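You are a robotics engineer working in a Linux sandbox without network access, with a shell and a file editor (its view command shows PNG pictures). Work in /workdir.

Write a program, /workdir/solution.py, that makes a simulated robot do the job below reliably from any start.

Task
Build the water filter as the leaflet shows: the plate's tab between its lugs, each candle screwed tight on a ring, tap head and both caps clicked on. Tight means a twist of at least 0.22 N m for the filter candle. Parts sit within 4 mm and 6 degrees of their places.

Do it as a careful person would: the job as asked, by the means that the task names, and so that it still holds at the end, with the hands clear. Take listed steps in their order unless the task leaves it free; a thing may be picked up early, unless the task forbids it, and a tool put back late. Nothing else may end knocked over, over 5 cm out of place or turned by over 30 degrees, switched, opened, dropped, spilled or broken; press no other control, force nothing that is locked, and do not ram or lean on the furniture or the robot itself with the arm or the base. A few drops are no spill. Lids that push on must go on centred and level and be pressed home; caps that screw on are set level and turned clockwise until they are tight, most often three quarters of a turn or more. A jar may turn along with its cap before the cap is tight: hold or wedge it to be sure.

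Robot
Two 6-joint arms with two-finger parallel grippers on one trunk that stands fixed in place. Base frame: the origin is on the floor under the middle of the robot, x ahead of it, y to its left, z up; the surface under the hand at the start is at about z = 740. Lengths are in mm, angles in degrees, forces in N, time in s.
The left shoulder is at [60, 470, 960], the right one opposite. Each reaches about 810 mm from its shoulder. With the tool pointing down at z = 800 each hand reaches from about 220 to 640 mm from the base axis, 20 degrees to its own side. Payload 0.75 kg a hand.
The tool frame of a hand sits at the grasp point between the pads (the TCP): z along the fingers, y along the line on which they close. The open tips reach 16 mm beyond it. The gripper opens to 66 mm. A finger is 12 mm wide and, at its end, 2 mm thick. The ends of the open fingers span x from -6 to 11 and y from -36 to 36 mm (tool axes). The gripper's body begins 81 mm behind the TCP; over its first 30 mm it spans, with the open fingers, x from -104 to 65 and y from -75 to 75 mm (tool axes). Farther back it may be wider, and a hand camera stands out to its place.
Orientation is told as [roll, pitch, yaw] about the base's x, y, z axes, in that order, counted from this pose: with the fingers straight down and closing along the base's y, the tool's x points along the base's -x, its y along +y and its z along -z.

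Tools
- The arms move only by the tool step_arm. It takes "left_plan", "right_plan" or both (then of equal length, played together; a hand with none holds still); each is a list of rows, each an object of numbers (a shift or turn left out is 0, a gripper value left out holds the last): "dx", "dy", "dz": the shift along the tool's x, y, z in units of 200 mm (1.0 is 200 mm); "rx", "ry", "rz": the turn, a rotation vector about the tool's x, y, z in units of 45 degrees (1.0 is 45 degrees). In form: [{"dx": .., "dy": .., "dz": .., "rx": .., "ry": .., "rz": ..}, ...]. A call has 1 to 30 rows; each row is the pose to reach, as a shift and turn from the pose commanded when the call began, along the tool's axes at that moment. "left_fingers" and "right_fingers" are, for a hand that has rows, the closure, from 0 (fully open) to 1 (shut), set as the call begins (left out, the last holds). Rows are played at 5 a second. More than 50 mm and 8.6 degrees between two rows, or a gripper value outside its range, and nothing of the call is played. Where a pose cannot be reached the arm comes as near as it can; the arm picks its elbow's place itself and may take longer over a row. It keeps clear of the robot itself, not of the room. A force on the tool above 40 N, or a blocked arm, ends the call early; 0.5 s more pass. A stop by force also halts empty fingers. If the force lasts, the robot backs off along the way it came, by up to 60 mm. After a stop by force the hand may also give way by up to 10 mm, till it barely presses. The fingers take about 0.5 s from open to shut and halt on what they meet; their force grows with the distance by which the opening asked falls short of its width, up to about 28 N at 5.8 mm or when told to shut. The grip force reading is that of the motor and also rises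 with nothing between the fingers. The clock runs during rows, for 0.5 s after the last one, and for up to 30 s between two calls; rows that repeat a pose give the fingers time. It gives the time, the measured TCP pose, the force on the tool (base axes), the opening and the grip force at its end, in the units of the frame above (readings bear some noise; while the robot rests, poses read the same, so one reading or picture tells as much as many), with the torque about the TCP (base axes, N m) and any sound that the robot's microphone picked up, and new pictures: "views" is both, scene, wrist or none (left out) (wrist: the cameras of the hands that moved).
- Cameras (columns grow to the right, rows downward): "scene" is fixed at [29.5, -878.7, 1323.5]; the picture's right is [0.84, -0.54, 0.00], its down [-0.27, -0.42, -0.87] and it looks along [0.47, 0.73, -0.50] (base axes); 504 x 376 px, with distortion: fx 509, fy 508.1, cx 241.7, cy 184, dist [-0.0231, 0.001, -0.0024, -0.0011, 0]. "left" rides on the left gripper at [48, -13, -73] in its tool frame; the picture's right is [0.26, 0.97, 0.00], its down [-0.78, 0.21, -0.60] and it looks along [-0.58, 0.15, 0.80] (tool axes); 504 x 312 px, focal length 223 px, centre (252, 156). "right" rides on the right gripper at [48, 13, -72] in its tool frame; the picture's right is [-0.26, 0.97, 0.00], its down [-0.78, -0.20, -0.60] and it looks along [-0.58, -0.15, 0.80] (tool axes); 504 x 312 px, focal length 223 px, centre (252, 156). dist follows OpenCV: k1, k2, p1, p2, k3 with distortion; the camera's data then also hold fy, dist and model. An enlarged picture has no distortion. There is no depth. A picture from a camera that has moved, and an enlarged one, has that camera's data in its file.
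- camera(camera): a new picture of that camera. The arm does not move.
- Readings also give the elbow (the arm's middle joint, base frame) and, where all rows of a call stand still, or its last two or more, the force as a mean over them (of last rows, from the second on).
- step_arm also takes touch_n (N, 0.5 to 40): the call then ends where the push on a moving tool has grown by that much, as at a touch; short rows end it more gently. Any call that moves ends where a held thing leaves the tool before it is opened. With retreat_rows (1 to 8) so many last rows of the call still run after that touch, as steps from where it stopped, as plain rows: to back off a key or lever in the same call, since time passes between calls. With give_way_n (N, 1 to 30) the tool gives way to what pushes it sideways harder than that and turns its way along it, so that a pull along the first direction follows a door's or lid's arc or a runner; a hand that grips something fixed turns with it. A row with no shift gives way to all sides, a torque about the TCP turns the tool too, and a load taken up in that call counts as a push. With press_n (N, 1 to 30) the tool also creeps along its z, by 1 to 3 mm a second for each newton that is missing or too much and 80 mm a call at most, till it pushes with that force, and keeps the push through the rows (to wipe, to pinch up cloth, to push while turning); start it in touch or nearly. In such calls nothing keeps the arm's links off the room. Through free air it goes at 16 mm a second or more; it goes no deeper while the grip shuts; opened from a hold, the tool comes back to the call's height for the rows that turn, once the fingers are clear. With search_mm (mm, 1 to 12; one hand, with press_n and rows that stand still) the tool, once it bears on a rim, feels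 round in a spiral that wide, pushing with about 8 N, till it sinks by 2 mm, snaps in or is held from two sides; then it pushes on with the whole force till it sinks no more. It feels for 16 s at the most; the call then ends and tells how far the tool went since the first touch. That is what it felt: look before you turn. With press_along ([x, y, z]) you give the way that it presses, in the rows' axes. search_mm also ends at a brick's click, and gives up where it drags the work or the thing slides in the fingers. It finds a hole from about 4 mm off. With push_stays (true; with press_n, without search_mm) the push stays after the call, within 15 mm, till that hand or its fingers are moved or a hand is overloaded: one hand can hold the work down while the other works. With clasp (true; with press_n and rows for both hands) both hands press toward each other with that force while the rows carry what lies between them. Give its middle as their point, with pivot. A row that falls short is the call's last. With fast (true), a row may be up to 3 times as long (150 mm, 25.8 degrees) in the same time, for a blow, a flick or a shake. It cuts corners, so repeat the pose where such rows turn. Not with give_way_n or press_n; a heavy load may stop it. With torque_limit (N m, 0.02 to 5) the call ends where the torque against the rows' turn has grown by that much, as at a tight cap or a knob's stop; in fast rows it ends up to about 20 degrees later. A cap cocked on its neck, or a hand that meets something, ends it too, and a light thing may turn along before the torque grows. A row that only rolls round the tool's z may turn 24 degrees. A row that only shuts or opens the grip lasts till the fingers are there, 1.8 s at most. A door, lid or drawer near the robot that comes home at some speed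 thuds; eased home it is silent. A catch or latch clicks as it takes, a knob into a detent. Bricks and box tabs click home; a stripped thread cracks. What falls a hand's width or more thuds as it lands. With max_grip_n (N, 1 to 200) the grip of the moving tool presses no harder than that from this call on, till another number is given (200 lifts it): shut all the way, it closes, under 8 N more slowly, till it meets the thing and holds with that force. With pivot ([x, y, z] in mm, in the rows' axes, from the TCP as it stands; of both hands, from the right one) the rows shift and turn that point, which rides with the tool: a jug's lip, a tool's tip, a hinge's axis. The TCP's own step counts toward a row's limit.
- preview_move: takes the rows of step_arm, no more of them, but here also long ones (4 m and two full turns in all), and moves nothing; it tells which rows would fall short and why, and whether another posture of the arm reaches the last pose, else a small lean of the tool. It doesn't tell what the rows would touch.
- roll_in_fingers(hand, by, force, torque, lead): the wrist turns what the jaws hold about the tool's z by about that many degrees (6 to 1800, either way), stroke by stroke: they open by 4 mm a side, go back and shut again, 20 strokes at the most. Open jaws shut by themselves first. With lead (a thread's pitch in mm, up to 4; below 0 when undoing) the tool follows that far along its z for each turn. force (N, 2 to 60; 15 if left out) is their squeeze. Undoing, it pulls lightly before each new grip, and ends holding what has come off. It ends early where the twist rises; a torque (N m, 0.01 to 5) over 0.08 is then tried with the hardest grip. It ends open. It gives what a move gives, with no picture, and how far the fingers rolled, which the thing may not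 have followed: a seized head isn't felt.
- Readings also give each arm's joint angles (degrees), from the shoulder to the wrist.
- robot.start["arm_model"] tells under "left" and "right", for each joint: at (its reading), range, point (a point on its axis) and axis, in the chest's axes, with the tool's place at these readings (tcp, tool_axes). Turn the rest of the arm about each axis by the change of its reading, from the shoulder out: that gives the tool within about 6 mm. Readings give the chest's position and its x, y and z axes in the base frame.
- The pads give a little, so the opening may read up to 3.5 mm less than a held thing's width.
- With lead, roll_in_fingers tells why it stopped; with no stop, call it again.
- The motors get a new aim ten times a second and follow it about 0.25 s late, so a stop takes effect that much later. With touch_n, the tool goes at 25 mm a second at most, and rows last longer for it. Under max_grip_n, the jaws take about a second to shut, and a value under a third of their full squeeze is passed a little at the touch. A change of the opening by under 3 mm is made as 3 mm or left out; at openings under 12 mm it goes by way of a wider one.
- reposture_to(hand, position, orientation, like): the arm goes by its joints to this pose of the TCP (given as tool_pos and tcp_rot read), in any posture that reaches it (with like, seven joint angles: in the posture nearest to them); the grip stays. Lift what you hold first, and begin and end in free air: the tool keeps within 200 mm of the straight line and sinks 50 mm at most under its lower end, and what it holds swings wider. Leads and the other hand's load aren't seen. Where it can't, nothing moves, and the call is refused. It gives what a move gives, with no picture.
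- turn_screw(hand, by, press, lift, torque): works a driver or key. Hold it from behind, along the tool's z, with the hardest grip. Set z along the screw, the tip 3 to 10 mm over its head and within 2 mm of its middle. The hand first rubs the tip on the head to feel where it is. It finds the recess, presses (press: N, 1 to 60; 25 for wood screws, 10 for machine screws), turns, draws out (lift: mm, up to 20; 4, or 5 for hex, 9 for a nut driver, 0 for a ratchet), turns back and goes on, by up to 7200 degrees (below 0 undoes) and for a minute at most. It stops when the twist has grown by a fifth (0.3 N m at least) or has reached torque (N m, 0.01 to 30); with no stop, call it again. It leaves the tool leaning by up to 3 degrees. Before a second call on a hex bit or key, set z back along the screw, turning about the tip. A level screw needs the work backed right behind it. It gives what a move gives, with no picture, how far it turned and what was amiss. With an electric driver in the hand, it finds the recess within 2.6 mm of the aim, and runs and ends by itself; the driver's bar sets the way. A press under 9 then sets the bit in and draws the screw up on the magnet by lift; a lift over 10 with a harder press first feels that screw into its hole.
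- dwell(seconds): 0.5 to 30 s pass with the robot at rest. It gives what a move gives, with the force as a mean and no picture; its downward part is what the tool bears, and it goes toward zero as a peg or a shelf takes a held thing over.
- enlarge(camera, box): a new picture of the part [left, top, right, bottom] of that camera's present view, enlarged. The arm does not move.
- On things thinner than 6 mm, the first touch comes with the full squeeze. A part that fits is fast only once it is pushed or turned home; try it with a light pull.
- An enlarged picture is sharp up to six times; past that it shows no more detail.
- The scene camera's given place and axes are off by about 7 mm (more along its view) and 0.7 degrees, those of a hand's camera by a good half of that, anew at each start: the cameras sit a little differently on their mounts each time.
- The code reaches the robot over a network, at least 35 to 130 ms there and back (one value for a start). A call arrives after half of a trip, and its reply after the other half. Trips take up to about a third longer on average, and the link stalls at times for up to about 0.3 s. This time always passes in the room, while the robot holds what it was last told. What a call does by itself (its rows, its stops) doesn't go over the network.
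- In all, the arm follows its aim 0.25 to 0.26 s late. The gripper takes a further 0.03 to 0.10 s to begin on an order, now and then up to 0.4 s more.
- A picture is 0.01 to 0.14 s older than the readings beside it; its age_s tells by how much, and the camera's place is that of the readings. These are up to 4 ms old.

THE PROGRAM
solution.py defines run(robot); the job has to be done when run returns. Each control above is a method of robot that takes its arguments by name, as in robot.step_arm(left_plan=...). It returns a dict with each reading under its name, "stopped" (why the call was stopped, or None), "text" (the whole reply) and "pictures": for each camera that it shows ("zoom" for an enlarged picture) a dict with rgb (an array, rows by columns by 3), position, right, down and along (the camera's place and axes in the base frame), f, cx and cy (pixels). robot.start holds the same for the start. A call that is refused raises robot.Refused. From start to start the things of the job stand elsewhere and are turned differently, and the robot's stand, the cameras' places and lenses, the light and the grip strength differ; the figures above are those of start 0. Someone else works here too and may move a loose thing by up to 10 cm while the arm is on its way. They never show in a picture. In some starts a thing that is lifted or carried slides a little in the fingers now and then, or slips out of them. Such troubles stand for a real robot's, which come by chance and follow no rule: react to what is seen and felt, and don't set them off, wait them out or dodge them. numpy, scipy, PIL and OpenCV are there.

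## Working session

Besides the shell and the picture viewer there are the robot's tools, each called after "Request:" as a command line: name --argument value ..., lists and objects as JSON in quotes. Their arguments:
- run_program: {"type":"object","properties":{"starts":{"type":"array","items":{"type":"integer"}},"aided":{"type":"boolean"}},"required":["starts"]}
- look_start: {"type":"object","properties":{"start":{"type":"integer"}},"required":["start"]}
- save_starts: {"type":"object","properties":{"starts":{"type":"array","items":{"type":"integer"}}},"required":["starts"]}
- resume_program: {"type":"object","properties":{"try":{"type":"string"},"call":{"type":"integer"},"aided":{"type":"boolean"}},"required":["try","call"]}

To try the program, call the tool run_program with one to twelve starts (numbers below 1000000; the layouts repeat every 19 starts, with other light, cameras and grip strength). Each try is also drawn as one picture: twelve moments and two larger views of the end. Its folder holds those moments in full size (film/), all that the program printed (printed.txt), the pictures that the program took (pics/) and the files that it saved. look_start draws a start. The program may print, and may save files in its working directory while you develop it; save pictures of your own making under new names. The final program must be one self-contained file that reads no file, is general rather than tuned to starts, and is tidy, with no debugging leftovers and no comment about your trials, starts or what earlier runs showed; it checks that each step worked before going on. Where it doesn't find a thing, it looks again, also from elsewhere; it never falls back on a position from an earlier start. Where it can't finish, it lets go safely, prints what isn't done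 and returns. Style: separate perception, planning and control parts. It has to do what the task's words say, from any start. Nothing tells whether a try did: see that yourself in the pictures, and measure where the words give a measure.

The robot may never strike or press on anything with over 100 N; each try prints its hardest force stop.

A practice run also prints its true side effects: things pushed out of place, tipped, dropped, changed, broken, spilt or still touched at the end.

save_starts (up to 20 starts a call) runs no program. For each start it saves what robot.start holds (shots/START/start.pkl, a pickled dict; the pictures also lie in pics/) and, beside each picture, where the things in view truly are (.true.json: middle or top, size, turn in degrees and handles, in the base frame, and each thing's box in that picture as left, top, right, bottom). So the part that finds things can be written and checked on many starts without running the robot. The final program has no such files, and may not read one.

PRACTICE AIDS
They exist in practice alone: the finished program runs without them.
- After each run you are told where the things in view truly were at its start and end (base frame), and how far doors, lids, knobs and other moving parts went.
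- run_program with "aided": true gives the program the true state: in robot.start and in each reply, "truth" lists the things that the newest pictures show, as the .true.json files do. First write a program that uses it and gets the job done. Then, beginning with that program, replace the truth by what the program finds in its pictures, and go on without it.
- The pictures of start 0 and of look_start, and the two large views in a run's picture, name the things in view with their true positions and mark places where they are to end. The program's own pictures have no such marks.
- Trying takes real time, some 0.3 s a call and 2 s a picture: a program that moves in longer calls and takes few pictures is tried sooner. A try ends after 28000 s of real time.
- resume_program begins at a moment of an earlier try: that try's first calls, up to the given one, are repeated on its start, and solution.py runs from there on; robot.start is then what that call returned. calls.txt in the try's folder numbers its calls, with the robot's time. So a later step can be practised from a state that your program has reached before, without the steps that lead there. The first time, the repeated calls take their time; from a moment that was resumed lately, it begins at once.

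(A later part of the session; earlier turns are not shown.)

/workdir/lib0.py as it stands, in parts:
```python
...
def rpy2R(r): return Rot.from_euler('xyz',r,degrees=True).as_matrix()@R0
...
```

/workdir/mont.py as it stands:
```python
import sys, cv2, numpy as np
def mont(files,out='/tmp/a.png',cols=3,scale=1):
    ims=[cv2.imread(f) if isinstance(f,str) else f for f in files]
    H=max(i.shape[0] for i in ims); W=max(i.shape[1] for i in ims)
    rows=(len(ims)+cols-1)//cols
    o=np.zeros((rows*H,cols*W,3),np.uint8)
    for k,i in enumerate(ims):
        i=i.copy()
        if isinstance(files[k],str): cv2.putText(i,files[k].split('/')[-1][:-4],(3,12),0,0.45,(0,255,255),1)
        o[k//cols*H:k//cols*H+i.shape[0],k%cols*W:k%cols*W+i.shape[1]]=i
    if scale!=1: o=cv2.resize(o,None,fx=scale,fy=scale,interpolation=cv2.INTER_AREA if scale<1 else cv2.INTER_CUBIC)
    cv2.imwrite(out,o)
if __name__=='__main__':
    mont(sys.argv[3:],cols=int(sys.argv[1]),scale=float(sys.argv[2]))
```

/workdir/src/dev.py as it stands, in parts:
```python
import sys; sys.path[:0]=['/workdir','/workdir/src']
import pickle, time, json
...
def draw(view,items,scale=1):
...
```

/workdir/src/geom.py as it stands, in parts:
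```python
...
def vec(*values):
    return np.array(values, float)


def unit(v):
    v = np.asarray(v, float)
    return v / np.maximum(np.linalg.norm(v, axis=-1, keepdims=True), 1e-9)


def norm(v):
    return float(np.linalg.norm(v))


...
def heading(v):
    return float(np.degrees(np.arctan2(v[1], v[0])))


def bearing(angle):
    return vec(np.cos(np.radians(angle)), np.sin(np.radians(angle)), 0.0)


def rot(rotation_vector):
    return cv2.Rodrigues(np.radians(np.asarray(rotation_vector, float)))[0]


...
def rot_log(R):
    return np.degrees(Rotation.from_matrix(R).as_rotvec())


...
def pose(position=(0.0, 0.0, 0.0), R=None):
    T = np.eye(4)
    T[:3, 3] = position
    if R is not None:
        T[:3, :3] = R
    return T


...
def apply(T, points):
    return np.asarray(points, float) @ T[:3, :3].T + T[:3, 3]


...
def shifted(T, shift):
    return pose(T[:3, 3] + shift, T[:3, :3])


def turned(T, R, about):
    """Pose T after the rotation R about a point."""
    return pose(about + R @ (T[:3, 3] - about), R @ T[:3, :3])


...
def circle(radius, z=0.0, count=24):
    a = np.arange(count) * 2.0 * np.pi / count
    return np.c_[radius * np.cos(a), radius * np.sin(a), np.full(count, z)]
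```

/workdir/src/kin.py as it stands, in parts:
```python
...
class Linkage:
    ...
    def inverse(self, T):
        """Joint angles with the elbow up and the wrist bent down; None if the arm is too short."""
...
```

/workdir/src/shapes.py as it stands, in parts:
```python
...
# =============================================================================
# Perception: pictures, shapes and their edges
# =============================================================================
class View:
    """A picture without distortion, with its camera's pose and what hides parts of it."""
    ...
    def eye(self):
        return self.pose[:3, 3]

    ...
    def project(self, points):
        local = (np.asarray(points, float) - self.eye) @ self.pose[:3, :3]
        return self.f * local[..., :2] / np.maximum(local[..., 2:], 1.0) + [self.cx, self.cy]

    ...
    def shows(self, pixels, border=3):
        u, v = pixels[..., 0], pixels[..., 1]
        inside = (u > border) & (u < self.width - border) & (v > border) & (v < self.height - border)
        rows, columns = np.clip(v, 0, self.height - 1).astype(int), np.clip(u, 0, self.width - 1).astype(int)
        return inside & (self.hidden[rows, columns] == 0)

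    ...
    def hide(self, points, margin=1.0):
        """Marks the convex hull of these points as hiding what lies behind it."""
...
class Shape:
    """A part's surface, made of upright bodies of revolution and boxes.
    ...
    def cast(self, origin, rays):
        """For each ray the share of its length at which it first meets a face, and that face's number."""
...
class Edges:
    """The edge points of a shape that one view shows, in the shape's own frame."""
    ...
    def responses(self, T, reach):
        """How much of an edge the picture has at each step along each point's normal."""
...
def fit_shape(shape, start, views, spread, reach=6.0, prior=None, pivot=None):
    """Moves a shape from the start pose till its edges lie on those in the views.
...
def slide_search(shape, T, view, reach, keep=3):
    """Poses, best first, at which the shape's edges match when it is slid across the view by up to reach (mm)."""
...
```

Request:
run_program --starts '[5,13,9,6]' --aided true

```text
start 5: the program ran to its end; ended at 176 s after 190 calls; force stops 0; side effects: none; picture: runs/007_start5/film.png
truly, at the start (base frame, mm): filter tank middle [521.0, -23.0, 848.0], turned -90.0 degrees; candle plate middle [560.0, 182.0, 780.0], turned -90.0 degrees; sealing ring middle [435.0, -139.0, 762.0], turned -90.0 degrees; sealing ring middle [436.0, -209.0, 762.0], turned -90.0 degrees; sealing ring middle [436.0, -279.0, 762.0], turned -90.0 degrees; filter barrel middle [571.0, -238.0, 819.0], turned -90.0 degrees; filter lid middle [445.0, 384.0, 766.0], turned 12.0 degrees; strainer cup middle [612.0, 336.0, 773.0], turned 158.0 degrees; filter candle middle [612.0, -393.0, 803.0], turned -90.0 degrees; filter candle middle [517.0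, -393.0, 803.0], turned -90.0 degrees; filter candle middle [422.0, -394.0, 803.0], turned -90.0 degrees; dust cap middle [374.0, 161.0, 760.0], turned -90.0 degrees; tap head middle [379.0, 71.0, 766.0], turned -90.0 degrees; vent cap middle [366.0, -174.0, 761.0], turned -90.0 degrees; black work board middle [490.0, -23.0, 754.0], turned -90.0 degrees
truly, at the end (base frame, mm): filter tank middle [521.0, -23.0, 848.0], turned -90.0 degrees; candle plate middle [560.0, 182.0, 780.0], turned -90.0 degrees; sealing ring middle [435.0, -139.0, 762.0], turned -90.0 degrees; sealing ring middle [436.0, -209.0, 762.0], turned -90.0 degrees; sealing ring middle [436.0, -279.0, 762.0], turned -90.0 degrees; filter barrel middle [571.0, -238.0, 819.0], turned -90.0 degrees; filter lid middle [445.0, 384.0, 766.0], turned 12.0 degrees; strainer cup middle [612.0, 336.0, 773.0], turned 158.0 degrees; filter candle middle [612.0, -393.0, 803.0], turned -90.0 degrees; filter candle middle [517.0, -393.0, 803.0], turned -90.0 degrees; filter candle middle [422.0, -394.0, 803.0], turned -90.0 degrees; dust cap middle [374.0, 161.0, 760.0], turned -90.0 degrees; tap head middle [379.0, 71.0, 766.0], turned -90.0 degrees; vent cap middle [366.0, -174.0, 761.0], turned -90.0 degrees; black work board middle [490.0, -23.0, 754.0], turned -90.0 degrees

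start 13: the program ran to its end; ended at 145 s after 145 calls; force stops 0; side effects: none; picture: runs/007_start13/film.png
truly, at the start (base frame, mm): filter tank middle [468.0, -68.0, 848.0], turned -91.0 degrees; candle plate middle [511.0, 136.0, 780.0], turned -91.0 degrees; sealing ring middle [379.0, -182.0, 762.0], turned -91.0 degrees; sealing ring middle [378.0, -252.0, 762.0], turned -91.0 degrees; sealing ring middle [377.0, -322.0, 762.0], turned -91.0 degrees; filter barrel middle [531.0, -261.0, 819.0], turned -87.0 degrees; filter lid middle [362.0, 264.0, 766.0], turned -91.0 degrees; strainer cup middle [499.0, 323.0, 773.0], turned -55.0 degrees; filter candle middle [550.0, -440.0, 803.0], turned -91.0 degrees; filter candle middle [455.0, -438.0, 803.0], turned -91.0 degrees; filter candle middle [360.0, -437.0, 803.0], turned -91.0 degrees; dust cap middle [325.0, 119.0, 760.0], turned -91.0 degrees; tap head middle [328.0, 29.0, 766.0], turned -91.0 degrees; vent cap middle [289.0, -221.0, 761.0], turned 57.0 degrees; black work board middle [436.0, -68.0, 754.0], turned -91.0 degrees
truly, at the end (base frame, mm): filter tank middle [468.0, -68.0, 848.0], turned -91.0 degrees; candle plate middle [511.0, 136.0, 780.0], turned -91.0 degrees; sealing ring middle [379.0, -182.0, 762.0], turned -91.0 degrees; sealing ring middle [378.0, -252.0, 762.0], turned -91.0 degrees; sealing ring middle [377.0, -322.0, 762.0], turned -91.0 degrees; filter barrel middle [531.0, -261.0, 819.0], turned -87.0 degrees; filter lid middle [362.0, 264.0, 766.0], turned -91.0 degrees; strainer cup middle [499.0, 323.0, 773.0], turned -55.0 degrees; filter candle middle [550.0, -440.0, 803.0], turned -91.0 degrees; filter candle middle [455.0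, -438.0, 803.0], turned -91.0 degrees; filter candle middle [360.0, -437.0, 803.0], turned -91.0 degrees; dust cap middle [325.0, 119.0, 760.0], turned -91.0 degrees; tap head middle [328.0, 29.0, 766.0], turned -91.0 degrees; vent cap middle [289.0, -221.0, 761.0], turned 57.0 degrees; black work board middle [436.0, -68.0, 754.0], turned -91.0 degrees

start 9: the program ran to its end; ended at 159 s after 170 calls; force stops 0; side effects: none; picture: runs/007_start9/film.png
truly, at the start (base frame, mm): filter tank middle [482.0, 33.0, 848.0], turned -87.0 degrees; candle plate middle [511.0, 240.0, 780.0], turned -87.0 degrees; sealing ring middle [401.0, -86.0, 762.0], turned -87.0 degrees; sealing ring middle [405.0, -156.0, 762.0], turned -87.0 degrees; sealing ring middle [409.0, -226.0, 762.0], turned -87.0 degrees; filter barrel middle [600.0, -166.0, 819.0], turned 170.0 degrees; filter lid middle [354.0, 357.0, 766.0], turned -87.0 degrees; strainer cup middle [505.0, 441.0, 773.0], turned -44.0 degrees; filter candle middle [571.0, -347.0, 776.0], turned 90.0 degrees; filter candle middle [494.0, -337.0, 803.0], turned -87.0 degrees; filter candle middle [399.0, -342.0, 803.0], turned -87.0 degrees; dust cap middle [326.0, 210.0, 760.0], turned -87.0 degrees; tap head middle [336.0, 121.0, 766.0], turned -87.0 degrees; vent cap middle [333.0, -125.0, 761.0], turned -87.0 degrees; black work board middle [450.0, 31.0, 754.0], turned -87.0 degrees
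truly, at the end (base frame, mm): filter tank middle [482.0, 33.0, 848.0], turned -87.0 degrees; candle plate middle [511.0, 240.0, 780.0], turned -87.0 degrees; sealing ring middle [401.0, -86.0, 762.0], turned -87.0 degrees; sealing ring middle [405.0, -156.0, 762.0], turned -87.0 degrees; sealing ring middle [409.0, -226.0, 762.0], turned -87.0 degrees; filter barrel middle [600.0, -166.0, 819.0], turned 170.0 degrees; filter lid middle [354.0, 357.0, 766.0], turned -87.0 degrees; strainer cup middle [505.0, 441.0, 773.0], turned -44.0 degrees; filter candle middle [571.0, -347.0, 776.0], turned 90.0 degrees; filter candle middle [494.0, -337.0, 803.0], turned -87.0 degrees; filter candle middle [399.0, -342.0, 803.0], turned -87.0 degrees; dust cap middle [326.0, 210.0, 760.0], turned -87.0 degrees; tap head middle [336.0, 121.0, 766.0], turned -87.0 degrees; vent cap middle [333.0, -125.0, 761.0], turned -87.0 degrees; black work board middle [450.0, 31.0, 754.0], turned -87.0 degrees

start 6: the program ran to its end; ended at 113 s after 121 calls; force stops 0; side effects: none; picture: runs/007_start6/film.png
truly, at the start (base frame, mm): filter tank middle [511.0, 59.0, 848.0], turned 87.0 degrees; candle plate middle [531.0, 260.0, 780.0], turned -93.0 degrees; sealing ring middle [390.0, -54.0, 762.0], turned -93.0 degrees; sealing ring middle [387.0, -124.0, 762.0], turned -93.0 degrees; sealing ring middle [384.0, -194.0, 762.0], turned -93.0 degrees; filter barrel middle [520.0, -160.0, 819.0], turned -93.0 degrees; filter lid middle [386.0, 392.0, 766.0], turned -93.0 degrees; strainer cup middle [528.0, 423.0, 773.0], turned -175.0 degrees; filter candle middle [553.0, -317.0, 803.0], turned -93.0 degrees; filter candle middle [465.0, -303.0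, 776.0], turned -45.0 degrees; filter candle middle [363.0, -308.0, 803.0], turned -93.0 degrees; dust cap middle [344.0, 249.0, 760.0], turned -93.0 degrees; tap head middle [345.0, 158.0, 766.0], turned -93.0 degrees; vent cap middle [348.0, -73.0, 761.0], turned -92.0 degrees; black work board middle [450.0, 58.0, 754.0], turned -93.0 degrees
truly, at the end (base frame, mm): filter tank middle [511.0, 59.0, 848.0], turned 87.0 degrees; candle plate middle [531.0, 260.0, 780.0], turned -93.0 degrees; sealing ring middle [390.0, -54.0, 762.0], turned -93.0 degrees; sealing ring middle [387.0, -124.0, 762.0], turned -93.0 degrees; sealing ring middle [384.0, -194.0, 762.0], turned -93.0 degrees; filter barrel middle [520.0, -160.0, 819.0], turned -93.0 degrees; filter lid middle [386.0, 392.0, 766.0], turned -93.0 degrees; strainer cup middle [528.0, 423.0, 773.0], turned -175.0 degrees; filter candle middle [553.0, -317.0, 803.0], turned -93.0 degrees; filter candle middle [465.0, -303.0, 776.0], turned -45.0 degrees; filter candle middle [363.0, -308.0, 803.0], turned -93.0 degrees; dust cap middle [344.0, 249.0, 760.0], turned -93.0 degrees; tap head middle [345.0, 158.0, 766.0], turned -93.0 degrees; vent cap middle [348.0, -73.0, 761.0], turned -92.0 degrees; black work board middle [450.0, 58.0, 754.0], turned -93.0 degrees
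```

```bash
cd /workdir
cat > /tmp/t2.py <<'E'
import sys; sys.path[:0]=['/workdir/src']
from dev import *
import lib0
o=[]
for side in('left','right'):
  for sg in(-1,1):
    acc=[]
    for s in range(19):
        d=pickle.load(open(f'/workdir/shots/{s}/start.pkl','rb')); v=View(d['pictures'][side])
        tool=pose(d[side+'_tool_pos'],lib0.rpy2R(d[side+'_tcp_rot'])); 
        if s<2 and sg>0: print(side,np.round(inverse(tool)@v.pose,3).tolist()[:3],v.f)
        X,Z=np.meshgrid(np.arange(-45,45,1/6),np.arange(-65,25,1/6))
        uv=v.project(apply(tool,np.stack([X,X*0+33*sg,Z],-1))).astype(np.float32)-.5
        im=cv2.remap(v.rgb[...,::-1].copy(),uv[...,0],uv[...,1],cv2.INTER_LINEAR); acc.append(im)
    im=(255*(np.median(acc,0)/255.)**.6).astype(np.uint8)
    for x in range(-40,45,10):
        cv2.putText(im,str(x),((x+45)*6-8,12),0,.35,(0,255,255))
        for z in range(-60,25,10): cv2.circle(im,((x+45)*6,(z+65)*6),1,(0,255,255)); cv2.putText(im,str(z),(0,(z+65)*6),0,.35,(0,255,255))
    o.append(im)
D,T=pickle.load(open('/workdir/runs/006_start5/data.pkl','rb')); D={d['name']:d for d in D}
for n,ax in(('gripz0',0),('gripz90',1)):
    d=D[n]; v=View(d['pic']); tool=pose(d['read']['left_tool_pos'],lib0.rpy2R(d['read']['left_tcp_rot']))
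    X,Z=np.meshgrid(np.arange(-90,90,1/3),np.arange(-140,40,1/3))
    uv=v.project(apply(tool,np.stack([X,X*0+33,Z] if ax==0 else [X*0,X,Z],-1))).astype(np.float32)-.5
    im=(255*(cv2.remap(v.rgb[...,::-1].copy(),uv[...,0],uv[...,1],cv2.INTER_LINEAR)/255.)**.6).astype(np.uint8)
    for x in range(-80,90,20):
        cv2.putText(im,str(x),((x+90)*3-8,12),0,.35,(0,255,255))
        for z in range(-120,40,20): cv2.circle(im,((x+90)*3,(z+140)*3),1,(0,255,255)); cv2.putText(im,str(z),(0,(z+140)*3),0,.35,(0,255,255))
    o.append(im)
mont([o[0],o[1],o[4],o[2],o[3],o[5]])
E
python3 /tmp/t2.py
```

```text
left [[0.256, -0.776, -0.577, 49.581], [0.967, 0.205, 0.154, -12.603], [-0.001, -0.597, 0.802, -72.315]] 223.1
left [[0.258, -0.775, -0.577, 49.755], [0.966, 0.207, 0.155, -13.029], [-0.0, -0.598, 0.802, -72.381]] 223.1
right [[-0.255, -0.776, -0.577, 47.725], [0.967, -0.205, -0.152, 13.5], [-0.001, -0.597, 0.802, -71.386]] 223.1
right [[-0.255, -0.775, -0.578, 48.276], [0.967, -0.205, -0.152, 13.709], [-0.001, -0.598, 0.801, -71.537]] 223.1
```

View /tmp/a.png

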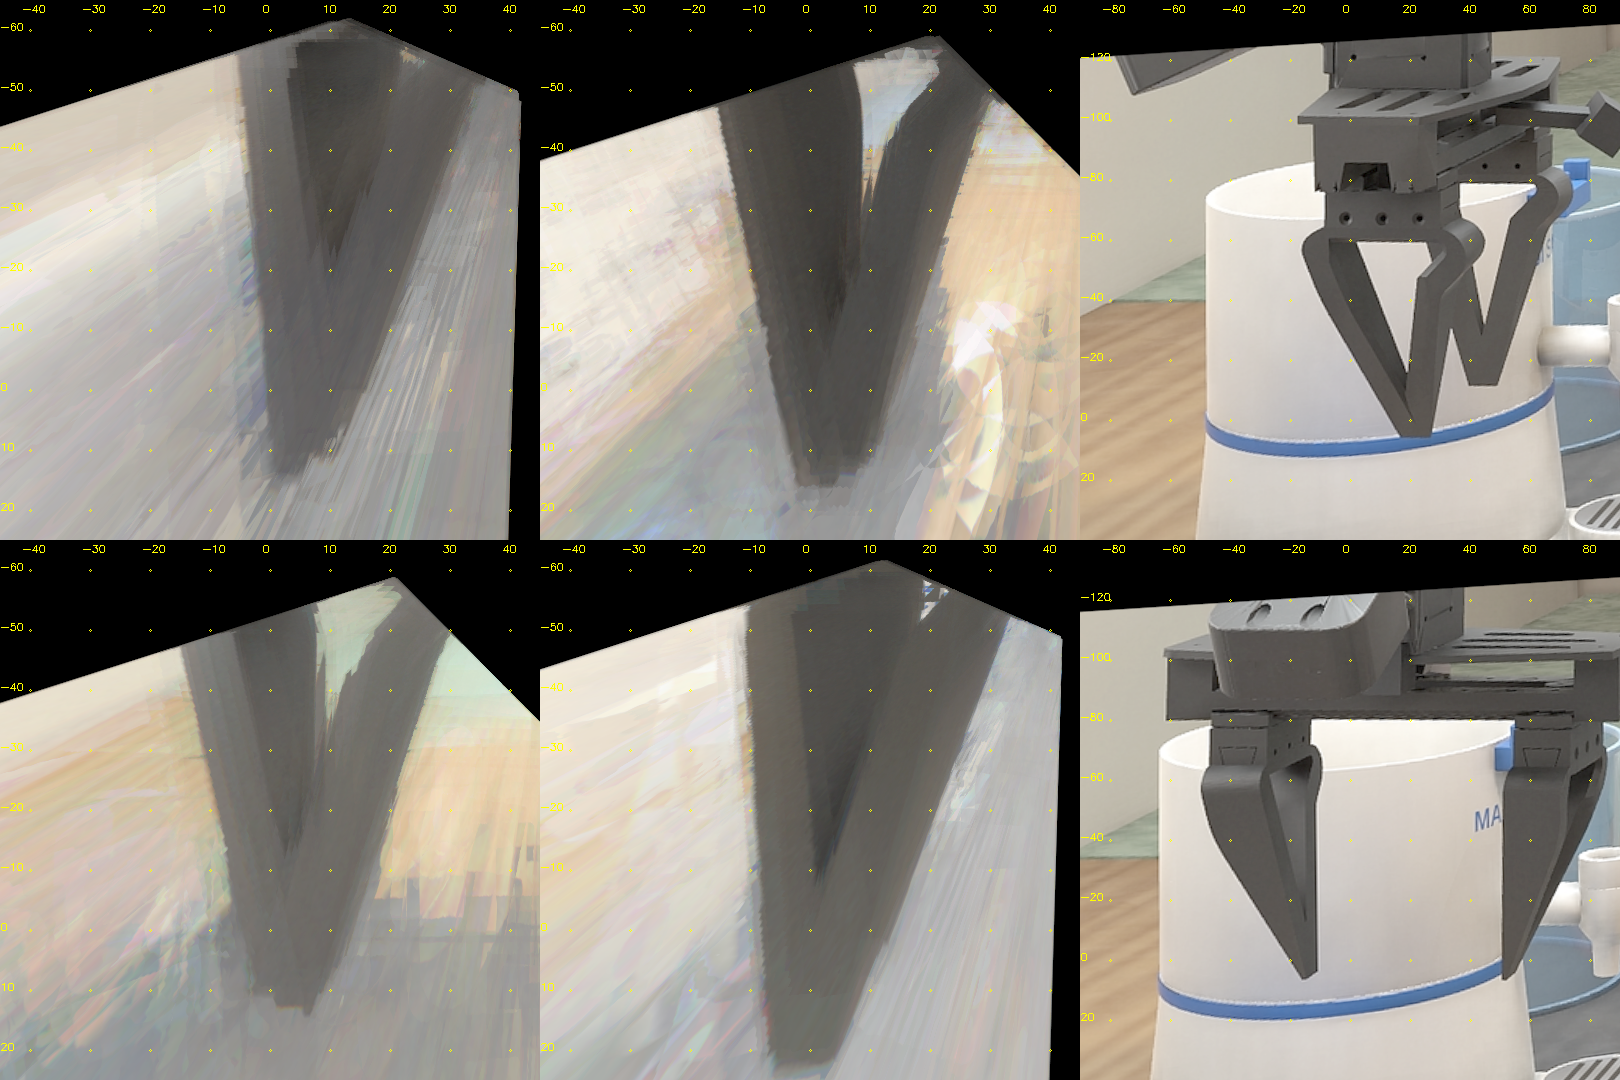

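```bash
cd /workdir; cat > /tmp/t3.py <<'E'
import sys; sys.path[:0]=['/workdir/src']
from dev import *
import lib0
class Fing:
    clear=True; centre=vec(0,0,0); size=45.
    def __init__(s,p,w):
        ax,bx,tz,cx,fx,fy,ey,gap,cy=p
        L=[]
        for sg in(-1,1):
            f=lambda x,y,z: (x,sg*(w/2+gap+y),z)
            L+=[(f(ax,0,tz),f(cx,cy,-40),20),(f(ax,0,tz),f(bx,0,tz),8),(f(bx,ey,tz),f(fx,fy,-25),20)]
        s.P=np.vstack([np.array(a)+(np.array(b)-a)*((np.arange(n)+1)/(n+1))[:,None] for a,b,n in L])
        s.Tg=np.vstack([np.tile(unit(np.array(b)-a),(n,1)) for a,b,n in L])
    def edges(s,eye,sp): return s.P,s.Tg
obs=[]
def mk(pic,d,side):
    v=View(pic); tool=pose(d[side+'_tool_pos'],lib0.rpy2R(d[side+'_tcp_rot'])); v.pose=inverse(tool)@v.pose; return v
G=[]
for s in range(19):
    d=pickle.load(open(f'/workdir/shots/{s}/start.pkl','rb'))
    for side in('left','right'):
        G.append([(mk(d['pictures'][side],d,side),d[side+'_grip_width'])])
D,T=pickle.load(open('/workdir/runs/006_start5/data.pkl','rb'))
for side,k in(('left','fingL'),('right','fingR')):
    G.append([(mk(d['pic'],d['read'],side),d['read'][side+'_grip_width']) for d in D if d['name'].startswith(k)][:4])
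print([w for v,w in G[-1]])
p=np.array([-3,7,16,-12,19,20,2,0,0.]); Ts=[]
for g in G:
    sh=Fing(p,g[0][1]); v=g[0][0]
    f=max([fit_shape(sh,c,[v],[4,4,4,.4,.4,.4],reach=10,prior=pose()) for c in slide_search(sh,pose(),v,8)],key=lambda f:f.score); Ts.append(f.pose)
for it,sig in enumerate([6,5,4,3,3,2,2,1.5,1,1,1,.8,.8]):
    n=len(p); H=np.eye(n+6*len(G))*0; b=np.zeros(len(H)); H[:n,:n]+=np.eye(n)*.01; sc=[]
    for gi,g in enumerate(G):
        idx=np.r_[:n,n+6*gi:n+6*gi+6]; T=Ts[gi]
        for v,w in g:
            sh=Fing(p,w); e=Edges(sh,T,v); e.points,e.tangents=sh.P,sh.Tg
            px,nr,off,st=e.responses(T,int(2.5*sig+1)); W=st*np.exp(-.5*(off/sig)**2); tot=W.sum(1); miss=(W*off).sum(1)/(tot+1e-6); tr=tot/(tot+.25)/sig**2*(5 if len(g)>1 else 1)
            J=[((v.project(apply(T,Fing(p+np.eye(n)[k]*.01,w).P))-px)*nr).sum(1)/.01 for k in range(n)]
            J+=[((v.project(apply(shifted(turned(T,rot(np.eye(6)[k][3:]*.01),T[:3,3]),np.eye(6)[k][:3]*.01),sh.P))-px)*nr).sum(1)/.01 for k in range(6)]
            J=np.array(J).T; H[np.ix_(idx,idx)]+=(J.T*tr)@J; b[idx]+=(J.T*tr)@miss; sc.append(W.max(1).mean())
        S=1/np.array([3,3,3,.4,.4,.4])**2; H[idx[n:],idx[n:]]+=S; b[idx[n:]]-=S*np.r_[T[:3,3],rot_log(T[:3,:3])]
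    x=np.linalg.solve(H,b); p=p+x[:n]
    Ts=[shifted(turned(T,rot(x[n+6*i+3:n+6*i+6]),T[:3,3]),x[n+6*i:n+6*i+3]) for i,T in enumerate(Ts)]
np.set_printoptions(precision=2)
print(p,np.mean(sc),np.array(sc))
X=np.array([np.r_[T[:3,3],rot_log(T[:3,:3])] for T in Ts]); print(X[0:38:2].mean(0),X[0:38:2].std(0),X[1:38:2].mean(0),X[1:38:2].std(0)); print(X[[10,11,38,39]])
print(np.array([g[0][0].eye for g in G[:38:2]]).std(0))
mont([draw(v,[(Fing(p,w),Ts[i])]) for i in(0,1,-2,-1) for v,w in G[i]][:9])
E
python3 /tmp/t3.py
```

```text
[66.0, 49.9, 32.9, 16.1]
[ -1.2    8.87  16.36 -21.06  17.42  18.55   1.15  -0.07   5.45] 0.8430577060750039 [0.88 0.9  0.88 0.83 0.84 0.59 0.89 0.9  0.8  0.87 0.81 0.83 0.9  0.88 0.85 0.91 0.89 0.87 0.83 0.86 0.89 0.83 0.88 0.91 0.85 0.79 0.82 0.88 0.85 0.86 0.84 0.89 0.82 0.82 0.89 0.83 0.81 0.87 0.77
 0.77 0.7  0.72 0.85 0.89 0.85 0.9 ]
[ 0.74 -0.23 -0.27  0.04  0.06  0.08] [3.82 2.76 3.99 0.22 0.19 0.23] [-0.86 -0.42  0.02  0.03 -0.03 -0.13] [2.72 2.66 4.65 0.2  0.22 0.4 ]
[[ 2.42  0.07  3.13 -0.22  0.24 -0.08]
 [-0.8   2.74  2.54  0.31 -0.48 -0.49]
 [ 2.52 -0.07  2.72 -0.49  0.2  -0.24]
 [-0.39  2.98  1.67  0.13 -0.74 -0.78]]
[1.   0.79 0.14]
```

View /tmp/a.png

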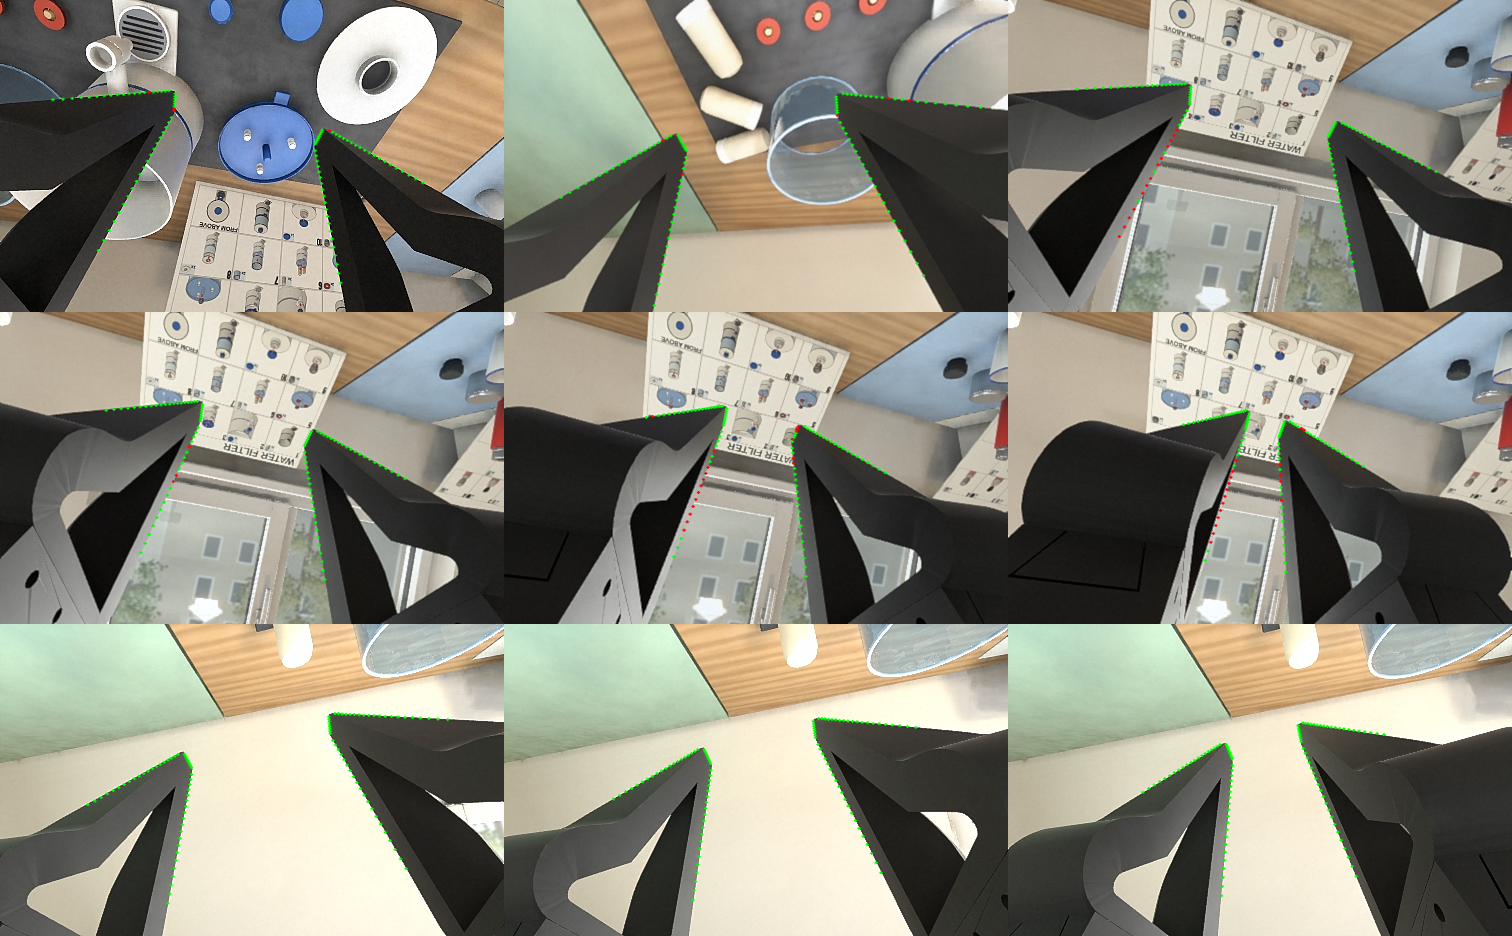

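```bash
cd /workdir/src; cat > fing.py <<'E'
from shapes import *


class Fingers:
    """The outline of a gripper's two fingers as its own camera sees them, in the tool frame."""

    centre, size = vec(0.0, 0.0, 0.0), 45.0
    OUTLINE = [((-1.2, 0.0, 16.4), (-21.1, 5.4, -40.0), 20), ((-1.2, 0.0, 16.4), (8.9, 0.0, 16.4), 8),
               ((8.9, 1.2, 16.4), (17.4, 18.6, -25.0), 20)]
    SECTIONS = [(16.4, -1.2, 8.9, 0.0, 1.8), (-31.0, -17.5, 18.7, 1.0, 21.5), (-44.0, -22.0, 28.5, 1.5, 26.0),
                (-54.0, -24.0, 31.5, 1.5, 27.0), (-64.0, -22.0, 27.0, 1.5, 25.0)]

    def __init__(self, opening):
        self.opening = opening

    def _placed(self, points, side):
        return (np.asarray(points, float) + [0.0, self.opening / 2, 0.0]) * [1.0, side, 1.0]

    def edges(self, eye, spacing):
        points, tangents = [], []
        for side in (-1.0, 1.0):
            for start, end, count in self.OUTLINE:
                a, b = self._placed([start, end], side)
                points.append(a + (b - a) * (np.arange(1, count + 1) / (count + 1))[:, None])
                tangents.append(np.tile(unit(b - a), (count, 1)))
        return np.vstack(points), np.vstack(tangents)

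    def pieces(self):
        """Convex pieces that together hold both fingers."""
        cuts = [[(x, y, z) for x in (x0, x1) for y in (y0, y1)] for z, x0, x1, y0, y1 in self.SECTIONS]
        return [self._placed(a + b, side) for side in (-1.0, 1.0) for a, b in zip(cuts, cuts[1:])]


def find_mount(picture, tool, opening):
    """The hand camera's pose in the tool frame, from where the fingers show; None if they don't."""
    view = View(picture)
    view.pose = inverse(tool) @ view.pose
    fingers = Fingers(opening)
    fits = [fit_shape(fingers, guess, [view], [4, 4, 4, 0.25, 0.25, 0.25], reach=16, prior=pose())
            for depth in (-6.0, 0.0, 6.0) for guess in slide_search(fingers, pose(view.pose[:3, 2] * depth), view, 12, 2)]
    best = max(fits, key=lambda fit: fit.score)
    return inverse(best.pose) @ view.pose if best.score > 0.55 else None
E
cat > /workdir/dimfit.py <<'E'
import sys; sys.path[:0]=['/workdir/src']
from dev import *
from fing import *
import lib0, glob
def allpts(sh,eye,counts=None,spacing=1):
    P,Tg,C=[],[],[]; it=iter(counts) if counts else None
    def cnt(c):
        c=next(it) if it else c; C.append(c); return c
    def line(a,b):
        c=cnt(int(round(norm(b-a)/spacing)))
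        if c: P.append(a+(b-a)*((np.arange(c)+.5)/c)[:,None]); Tg.append(np.tile(unit(b-a),(c,1)))
    for x,y,r,z in sh.rings:
        a=circle(1,0,cnt(int(np.clip(2*np.pi*r/spacing,12,160)))); P.append(a*r+[x,y,z]); Tg.append(np.c_[-a[:,1],a[:,0],a[:,2]])
    for x,y,r0,z0,r1,z1 in sh.bands:
        away=eye-[x,y,0]; flat=abs(z1-z0)<.2
        co=2 if flat else (r0+(r1-r0)/(z1-z0)*(eye[2]-z0))/norm(away[:2])
        ok=cnt(int(abs(co)<.98))
        for side in(-1,1) if ok else():
            out=bearing(heading(away)+side*np.degrees(np.arccos(np.clip(co,-1,1)))); line(out*(r0+.02)+[x,y,z0],out*(r1+.02)+[x,y,z1])
    for a,b in sh.lines: line(a,b)
    return np.vstack(P),np.vstack(Tg),C
def load():
    OBS=[]
    for f in sorted(glob.glob('/workdir/runs/007_start*/data.pkl')):
        s=int(f.split('start')[1].split('/')[0]); st=pickle.load(open(f'/workdir/shots/{s}/start.pkl','rb'))
        M={k:find_mount(st['pictures'][k],pose(st[k+'_tool_pos'],lib0.rpy2R(st[k+'_tcp_rot'])),66) for k in('left','right')}
        for d in pickle.load(open(f,'rb'))[0]:
            if d['t']['tilt']>1: continue
            v=View(d['pic'])
            g=d['T']
            if d['side']:
                c=d['tool']@M[d['side']]; g=c@inverse(v.pose)@d['guess']; v.pose=c
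                for p in Fingers(d['w']).pieces(): v.hide(apply(d['tool'],p))
            d.update(v=v,g=g,s=s); OBS.append(d)
    return OBS
def bundle(obs,make,p,fixed=(),sigs=(4,3,3,2,2,1.5,1.5,1,1,.8,.8),show=12,thr=.25):
    keys=[k for k in p if k not in fixed]; n=len(keys); sh=make(**p); use=[]
    for d in obs:
        v=d['v']
        if 'fit' not in d:
            sp=[20,20,20,3,3,3] if d['side'] else [20,20,20,1,1,1]
            if not d['side']: sp=np.linalg.inv(np.diag(np.array(sp,float)**2)); a=unit(d['T'][:3,3]-v.eye); sp[:3,:3]+=np.outer(a,a)/64
            d['sp']=sp
            f=max([fit_shape(sh,c,[v],sp,reach=10) for c in slide_search(sh,d['g'],v,12 if d['side'] else 40)],key=lambda f:f.score); d['fit']=f.pose; d['sc']=f.score
        if d['sc']>thr: use.append(d)
    for sig in sigs:
        H=np.zeros((n+6*len(use),)*2); b=np.zeros(len(H)); H[:n,:n]+=np.eye(n)*.5; sh=make(**p); shs=[make(**{**p,k:p[k]+.01}) for k in keys]
        for i,d in enumerate(use):
            v,T=d['v'],d['fit']; eye=apply(inverse(T),v.eye); P,Tg,C=allpts(sh,eye,None,max(3*v.depth(T[:3,3])/v.f,.5))
            r=P-eye; ok=np.ones(len(P),bool) if sh.clear else (1-sh.cast(eye,r)[0])*np.linalg.norm(r,axis=1)<.3
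            ok&=v.shows(v.project(apply(T,P)))
            e=Edges(sh,T,v); e.points,e.tangents=P[ok],Tg[ok]
            px,nr,off,st=e.responses(T,int(2.5*sig+1)); W=st*np.exp(-.5*(off/sig)**2); tot=W.sum(1); miss=(W*off).sum(1)/(tot+1e-6); tr=tot/(tot+.25)/sig**2*.2
            J=[((v.project(apply(T,allpts(s2,eye,C)[0][ok]))-px)*nr).sum(1)/.01 for s2 in shs]
            c=apply(T,sh.centre)
            J+=[((v.project(apply(shifted(turned(T,rot(np.eye(6)[k][3:]*.01),c),np.eye(6)[k][:3]*.01),e.points))-px)*nr).sum(1)/.01 for k in range(6)]
            J=np.array(J).T; idx=np.r_[:n,n+6*i:n+6*i+6]; H[np.ix_(idx,idx)]+=(J.T*tr)@J; b[idx]+=(J.T*tr)@miss; d['sc']=W.max(1).mean()
            S=d['sp'] if np.ndim(d['sp'])==2 else np.diag(1/np.array(d['sp'],float)**2)
            H[np.ix_(idx[n:],idx[n:])]+=S; b[idx[n:]]-=S@np.r_[T[:3,3]-d['T'][:3,3],rot_log(T[:3,:3]@d['T'][:3,:3].T)]
        x=np.linalg.solve(H,b); p={**p,**{k:p[k]+x[j] for j,k in enumerate(keys)}}
        for i,d in enumerate(use): d['fit']=shifted(turned(d['fit'],rot(x[n+6*i+3:n+6*i+6]),apply(d['fit'],sh.centre)),x[n+6*i:n+6*i+3])
    sd=np.sqrt(np.diag(np.linalg.inv(H))[:n])
    print(' '.join(f'{k}={p[k]:.2f}'+('?' if s>.3 else '') for k,s in zip(keys,sd)),'| scores',' '.join(f"{'w' if d['side'] else 's'}{d['sc']:.2f}" for d in obs))
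    return p,make(**p),use
E
cat > /tmp/t4.py <<'E'
import sys; sys.path[:0]=['/workdir']
from dimfit import *
O=load(); o=[]
def go(name,make,p,fixed,**k):
    print(name,end=': '); obs=[d for d in O if d['name']==name]
    p,sh,use=bundle(obs,make,p,fixed,**k)
    for d in obs: d.pop('fit')
    p,sh,use=bundle(obs,make,p,fixed,sigs=(2,1.5,1,1,.8,.8),thr=.4)
    for d in [x for x in use if x['side']][:1]+[x for x in use if not x['side']][:1]: o.append(draw(d['v'],[(sh,d['fit'])]))
go('plate',lambda R,rs,zs,zr,ri,zf,rp,zc,rt,H,sc,sr,s1,sr2,s2,tx,tw,t0,t1:Shape([("blue",(0,0),[(rs,0),(rs,zs),(R,zs),(R,zr),(ri,zr),(ri,zf),(rp,zf),(rp,zc),(rt,H),(0,H)])]+[("white",bearing(a)[:2]*sc,[(sr,zf),(sr,s1),(sr2,s1),(sr2,s2),(0,s2)]) for a in(60,180,300)],[("blue",(84,-tw,t0),(tx,tw,t1))]),
 dict(R=86,rs=77,zs=8,zr=24,ri=83,zf=16,rp=7,zc=54,rt=5,H=57,sc=46,sr=6,s1=33,sr2=5,s2=36,tx=104,tw=12,t0=8,t1=14),('R','H'))
go('ring',lambda R,ri,h:Shape([("red",(0,0),[(R,0),(R,h),(ri,h),(ri,h-.3)])]),dict(R=17,ri=7,h=5),('R',))
go('barrel',lambda R,ri,h:Shape([("g",(0,0),[(ri,0),(R,0),(R,h),(ri,h)])],clear=True),dict(R=82,ri=79,h=135),('R',))
go('lid',lambda R,rs,zs,zt,rc,ri,H,zi:Shape([("w",(0,0),[(rs,0),(rs,zs),(R,zs),(R,zt),(rc,zt),(rc,H),(ri,H),(ri,zi)])]),dict(R=85,rs=77,zs=7,zt=12,rc=27.5,ri=24.5,H=29,zi=4),('R','H'))
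go('candle',lambda R,zc,rb,zs,rt,H,z0:Shape([("w",(0,0),[(R,z0),(R,zc)]),("w",(0,0),[(rb,zc),(rb,zs),(rt,H),(0,H)])]),dict(R=24.5,zc=15,rb=24,zs=96,rt=20,H=103,z0=0),('R','H'))
go('dust cap',lambda R,zs,rt,H,z0:Shape([("w",(0,0),[(R,z0),(R,zs),(rt,H),(0,H)])]),dict(R=28,zs=13,rt=26,H=16,z0=0),('R','H'))
go('tap head',lambda R,zs,rt,H,z0,rs,z1:Shape([("w",(0,0),[(R,z0),(R,zs),(rt,H),(0,H)]),("w",(0,0),[(rs,z1),(rs,z0-1)])]),dict(R=14,zs=23,rt=11,H=28,z0=12,rs=13,z1=0),('z1','H'),thr=.15)
go('vent cap',lambda R,zs,rt,H,z0:Shape([("w",(0,0),[(R,z0),(R,zs),(rt,H),(0,H)])]),dict(R=11,zs=14,rt=8,H=18,z0=0),('R','H'))
go('strainer',lambda R,rb,f0,f1,rn,ri,H,z0:Shape([("w",(0,0),[(rb,z0),(rb,f0),(R,f0),(R,f1),(rn,f1),(rn,H),(ri,H),(ri,2)])]),dict(R=27.5,rb=22.5,f0=27,f1=30,rn=23.5,ri=20,H=42,z0=0),('H','rn'))
mont(o[:12],cols=4); mont(o[12:],'/tmp/b.png',cols=3)
E
python3 /tmp/t4.py
```

```text
plate: rs=73.92? zs=9.26 zr=25.37 ri=85.76 zf=14.84 rp=6.59 zc=56.95 rt=4.93 sc=46.18 sr=5.77 s1=37.02 sr2=5.08 s2=37.14 tx=103.80 tw=11.64 t0=9.67 t1=16.18 | scores s0.67 w0.59 w0.66 s0.62 w0.58 w0.66 w0.66 s0.67 w0.59 w0.58 s0.20 w0.62 w0.64
rs=73.65? zs=9.50 zr=25.67 ri=85.97 zf=14.80 rp=6.57 zc=57.07 rt=4.98 sc=46.10 sr=5.73 s1=37.12 sr2=5.04 s2=37.22 tx=103.57 tw=11.61 t0=9.56 t1=16.05 | scores s0.68 w0.65 w0.68 s0.61 w0.65 w0.68 w0.66 s0.67 w0.65 w0.64 s0.21 w0.66 w0.64
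ring: ri=7.18 h=4.54 | scores s0.53 s0.57 s0.72 w0.73 w0.70 s0.65 s0.64 s0.61 w0.69 w0.65 s0.69 s0.68 s0.69 s0.69 s0.70 s0.55 w0.70 w0.72
ri=7.18 h=4.53 | scores s0.53 s0.57 s0.72 w0.73 w0.70 s0.65 s0.64 s0.66 w0.69 w0.65 s0.69 s0.68 s0.69 s0.69 s0.70 s0.55 w0.70 w0.72
barrel: ri=78.47 h=131.06 | scores s0.26 w0.82 w0.81 s0.20 w0.80 w0.79 s0.34 w0.62 w0.73 w0.78 s0.71 w0.69 w0.77
ri=78.47 h=131.04 | scores s0.28 w0.82 w0.81 s0.25 w0.80 w0.79 s0.35 w0.62 w0.73 w0.78 s0.71 w0.69 w0.77
lid: rs=75.91 zs=8.43 zt=12.95 rc=27.80 ri=24.68 zi=7.35 | scores s0.83 w0.81 w0.76 s0.77 w0.76 w0.75 s0.81 w0.74 w0.77 s0.70 w0.77 w0.77
rs=75.92 zs=8.43 zt=12.95 rc=27.80 ri=24.68 zi=7.35 | scores s0.83 w0.81 w0.76 s0.77 w0.76 w0.75 s0.82 w0.74 w0.77 s0.70 w0.76 w0.77
candle: zc=17.53 rb=24.01 zs=92.82 rt=20.48 z0=3.07 | scores s0.17 s0.41 s0.41 s0.14 s0.21 s0.41 w0.41 w0.43 s0.24 s0.40 w0.40 s0.44 s0.44 w0.43 w0.38
zc=20.32 rb=23.98 zs=92.40 rt=20.41 z0=5.34 | scores s0.17 s0.38 s0.56 s0.09 s0.23 s0.36 w0.46 w0.53 s0.26 s0.29 w0.47 s0.53 s0.53 w0.57 w0.39
dust cap: zs=11.75 rt=25.96 z0=0.52 | scores s0.74 w0.70 s0.73 w0.65 w0.70 s0.70 s0.63 w0.72 w0.68
zs=11.62 rt=26.00 z0=0.46 | scores s0.74 w0.70 s0.74 w0.67 w0.71 s0.71 s0.65 w0.72 w0.68
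tap head: R=14.76 zs=22.92 rt=11.50 z0=12.68 rs=12.99 | scores s0.58 w0.60 w0.59 s0.54 w0.58 w0.56 s0.55 s0.61
R=14.75 zs=22.94 rt=11.49 z0=12.67 rs=12.99 | scores s0.58 w0.61 w0.60 s0.55 w0.59 w0.57 s0.57 s0.61
vent cap: zs=13.12 rt=7.95 z0=0.09 | scores s0.75 s0.71 w0.55 w0.60 s0.71 s0.65 w0.56 w0.55
zs=13.12 rt=7.95 z0=0.09 | scores s0.75 s0.71 w0.55 w0.60 s0.71 s0.65 w0.57 w0.55
strainer: R=28.21 rb=23.41 f0=28.01 f1=31.63 ri=20.41 z0=3.08 | scores s0.65 w0.64 w0.62 s0.58 w0.65 w0.63 s0.67 w0.65 w0.68 s0.53 w0.65 w0.63
R=28.19 rb=23.40 f0=27.99 f1=31.65 ri=20.40 z0=3.10 | scores s0.65 w0.65 w0.66 s0.56 w0.65 w0.64 s0.66 w0.65 w0.67 s0.53 w0.65 w0.63
```

```bash
cd /workdir; cat > /tmp/t5.py <<'E'
import sys; sys.path[:0]=['/workdir']
from dimfit import *
O=load(); o=[]
def up(im,box,s): 
    im=cv2.resize(im[box[1]:box[3],box[0]:box[2],::-1],None,fx=s,fy=s,interpolation=cv2.INTER_CUBIC); return (255*(im/255.)**.8).astype(np.uint8)
g=lambda n,s,w:[d for d in O if d['name']==n and d['s']==s and bool(d['side'])==w]
o=[up(g('plate',13,False)[0]['v'].rgb,(90,70,420,300),1.6),up(g('plate',13,True)[0]['v'].rgb,(90,40,420,270),1.6),up(g('barrel',9,False)[0]['v'].rgb,(90,40,420,340),1.22),up(g('candle',9,False)[2]['v'].rgb,(90,40,420,340),1.22),up(g('candle',9,True)[0]['v'].rgb,(90,10,420,310),1.22),up(g('barrel',13,True)[0]['v'].rgb,(90,40,420,270),1.6),
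up(g('tank',13,False)[1]['v'].rgb,(0,0,504,376),1),up(g('tank',9,False)[1]['v'].rgb,(0,0,504,376),1),up(g('tank',9,False)[0]['v'].rgb,(0,0,504,376),1)]
mont(o)
E
python3 /tmp/t5.py
```

```text
Traceback (most recent call last):
  File "/tmp/t5.py", line 7, in <module>
    o=[up(g('plate',13,False)[0]['v'].rgb,(90,70,420,300),1.6),up(g('plate',13,True)[0]['v'].rgb,(90,40,420,270),1.6),up(g('barrel',9,False)[0]['v'].rgb,(90,40,420,340),1.22),up(g('candle',9,False)[2]['v'].rgb,(90,40,420,340),1.22),up(g('candle',9,True)[0]['v'].rgb,(90,10,420,310),1.22),up(g('barrel',13,True)[0]['v'].rgb,(90,40,420,270),1.6),
                                                                                                                                                                                  ~~~~~~~~~~~~~~~~~~~^^^
IndexError: list index out of range
```

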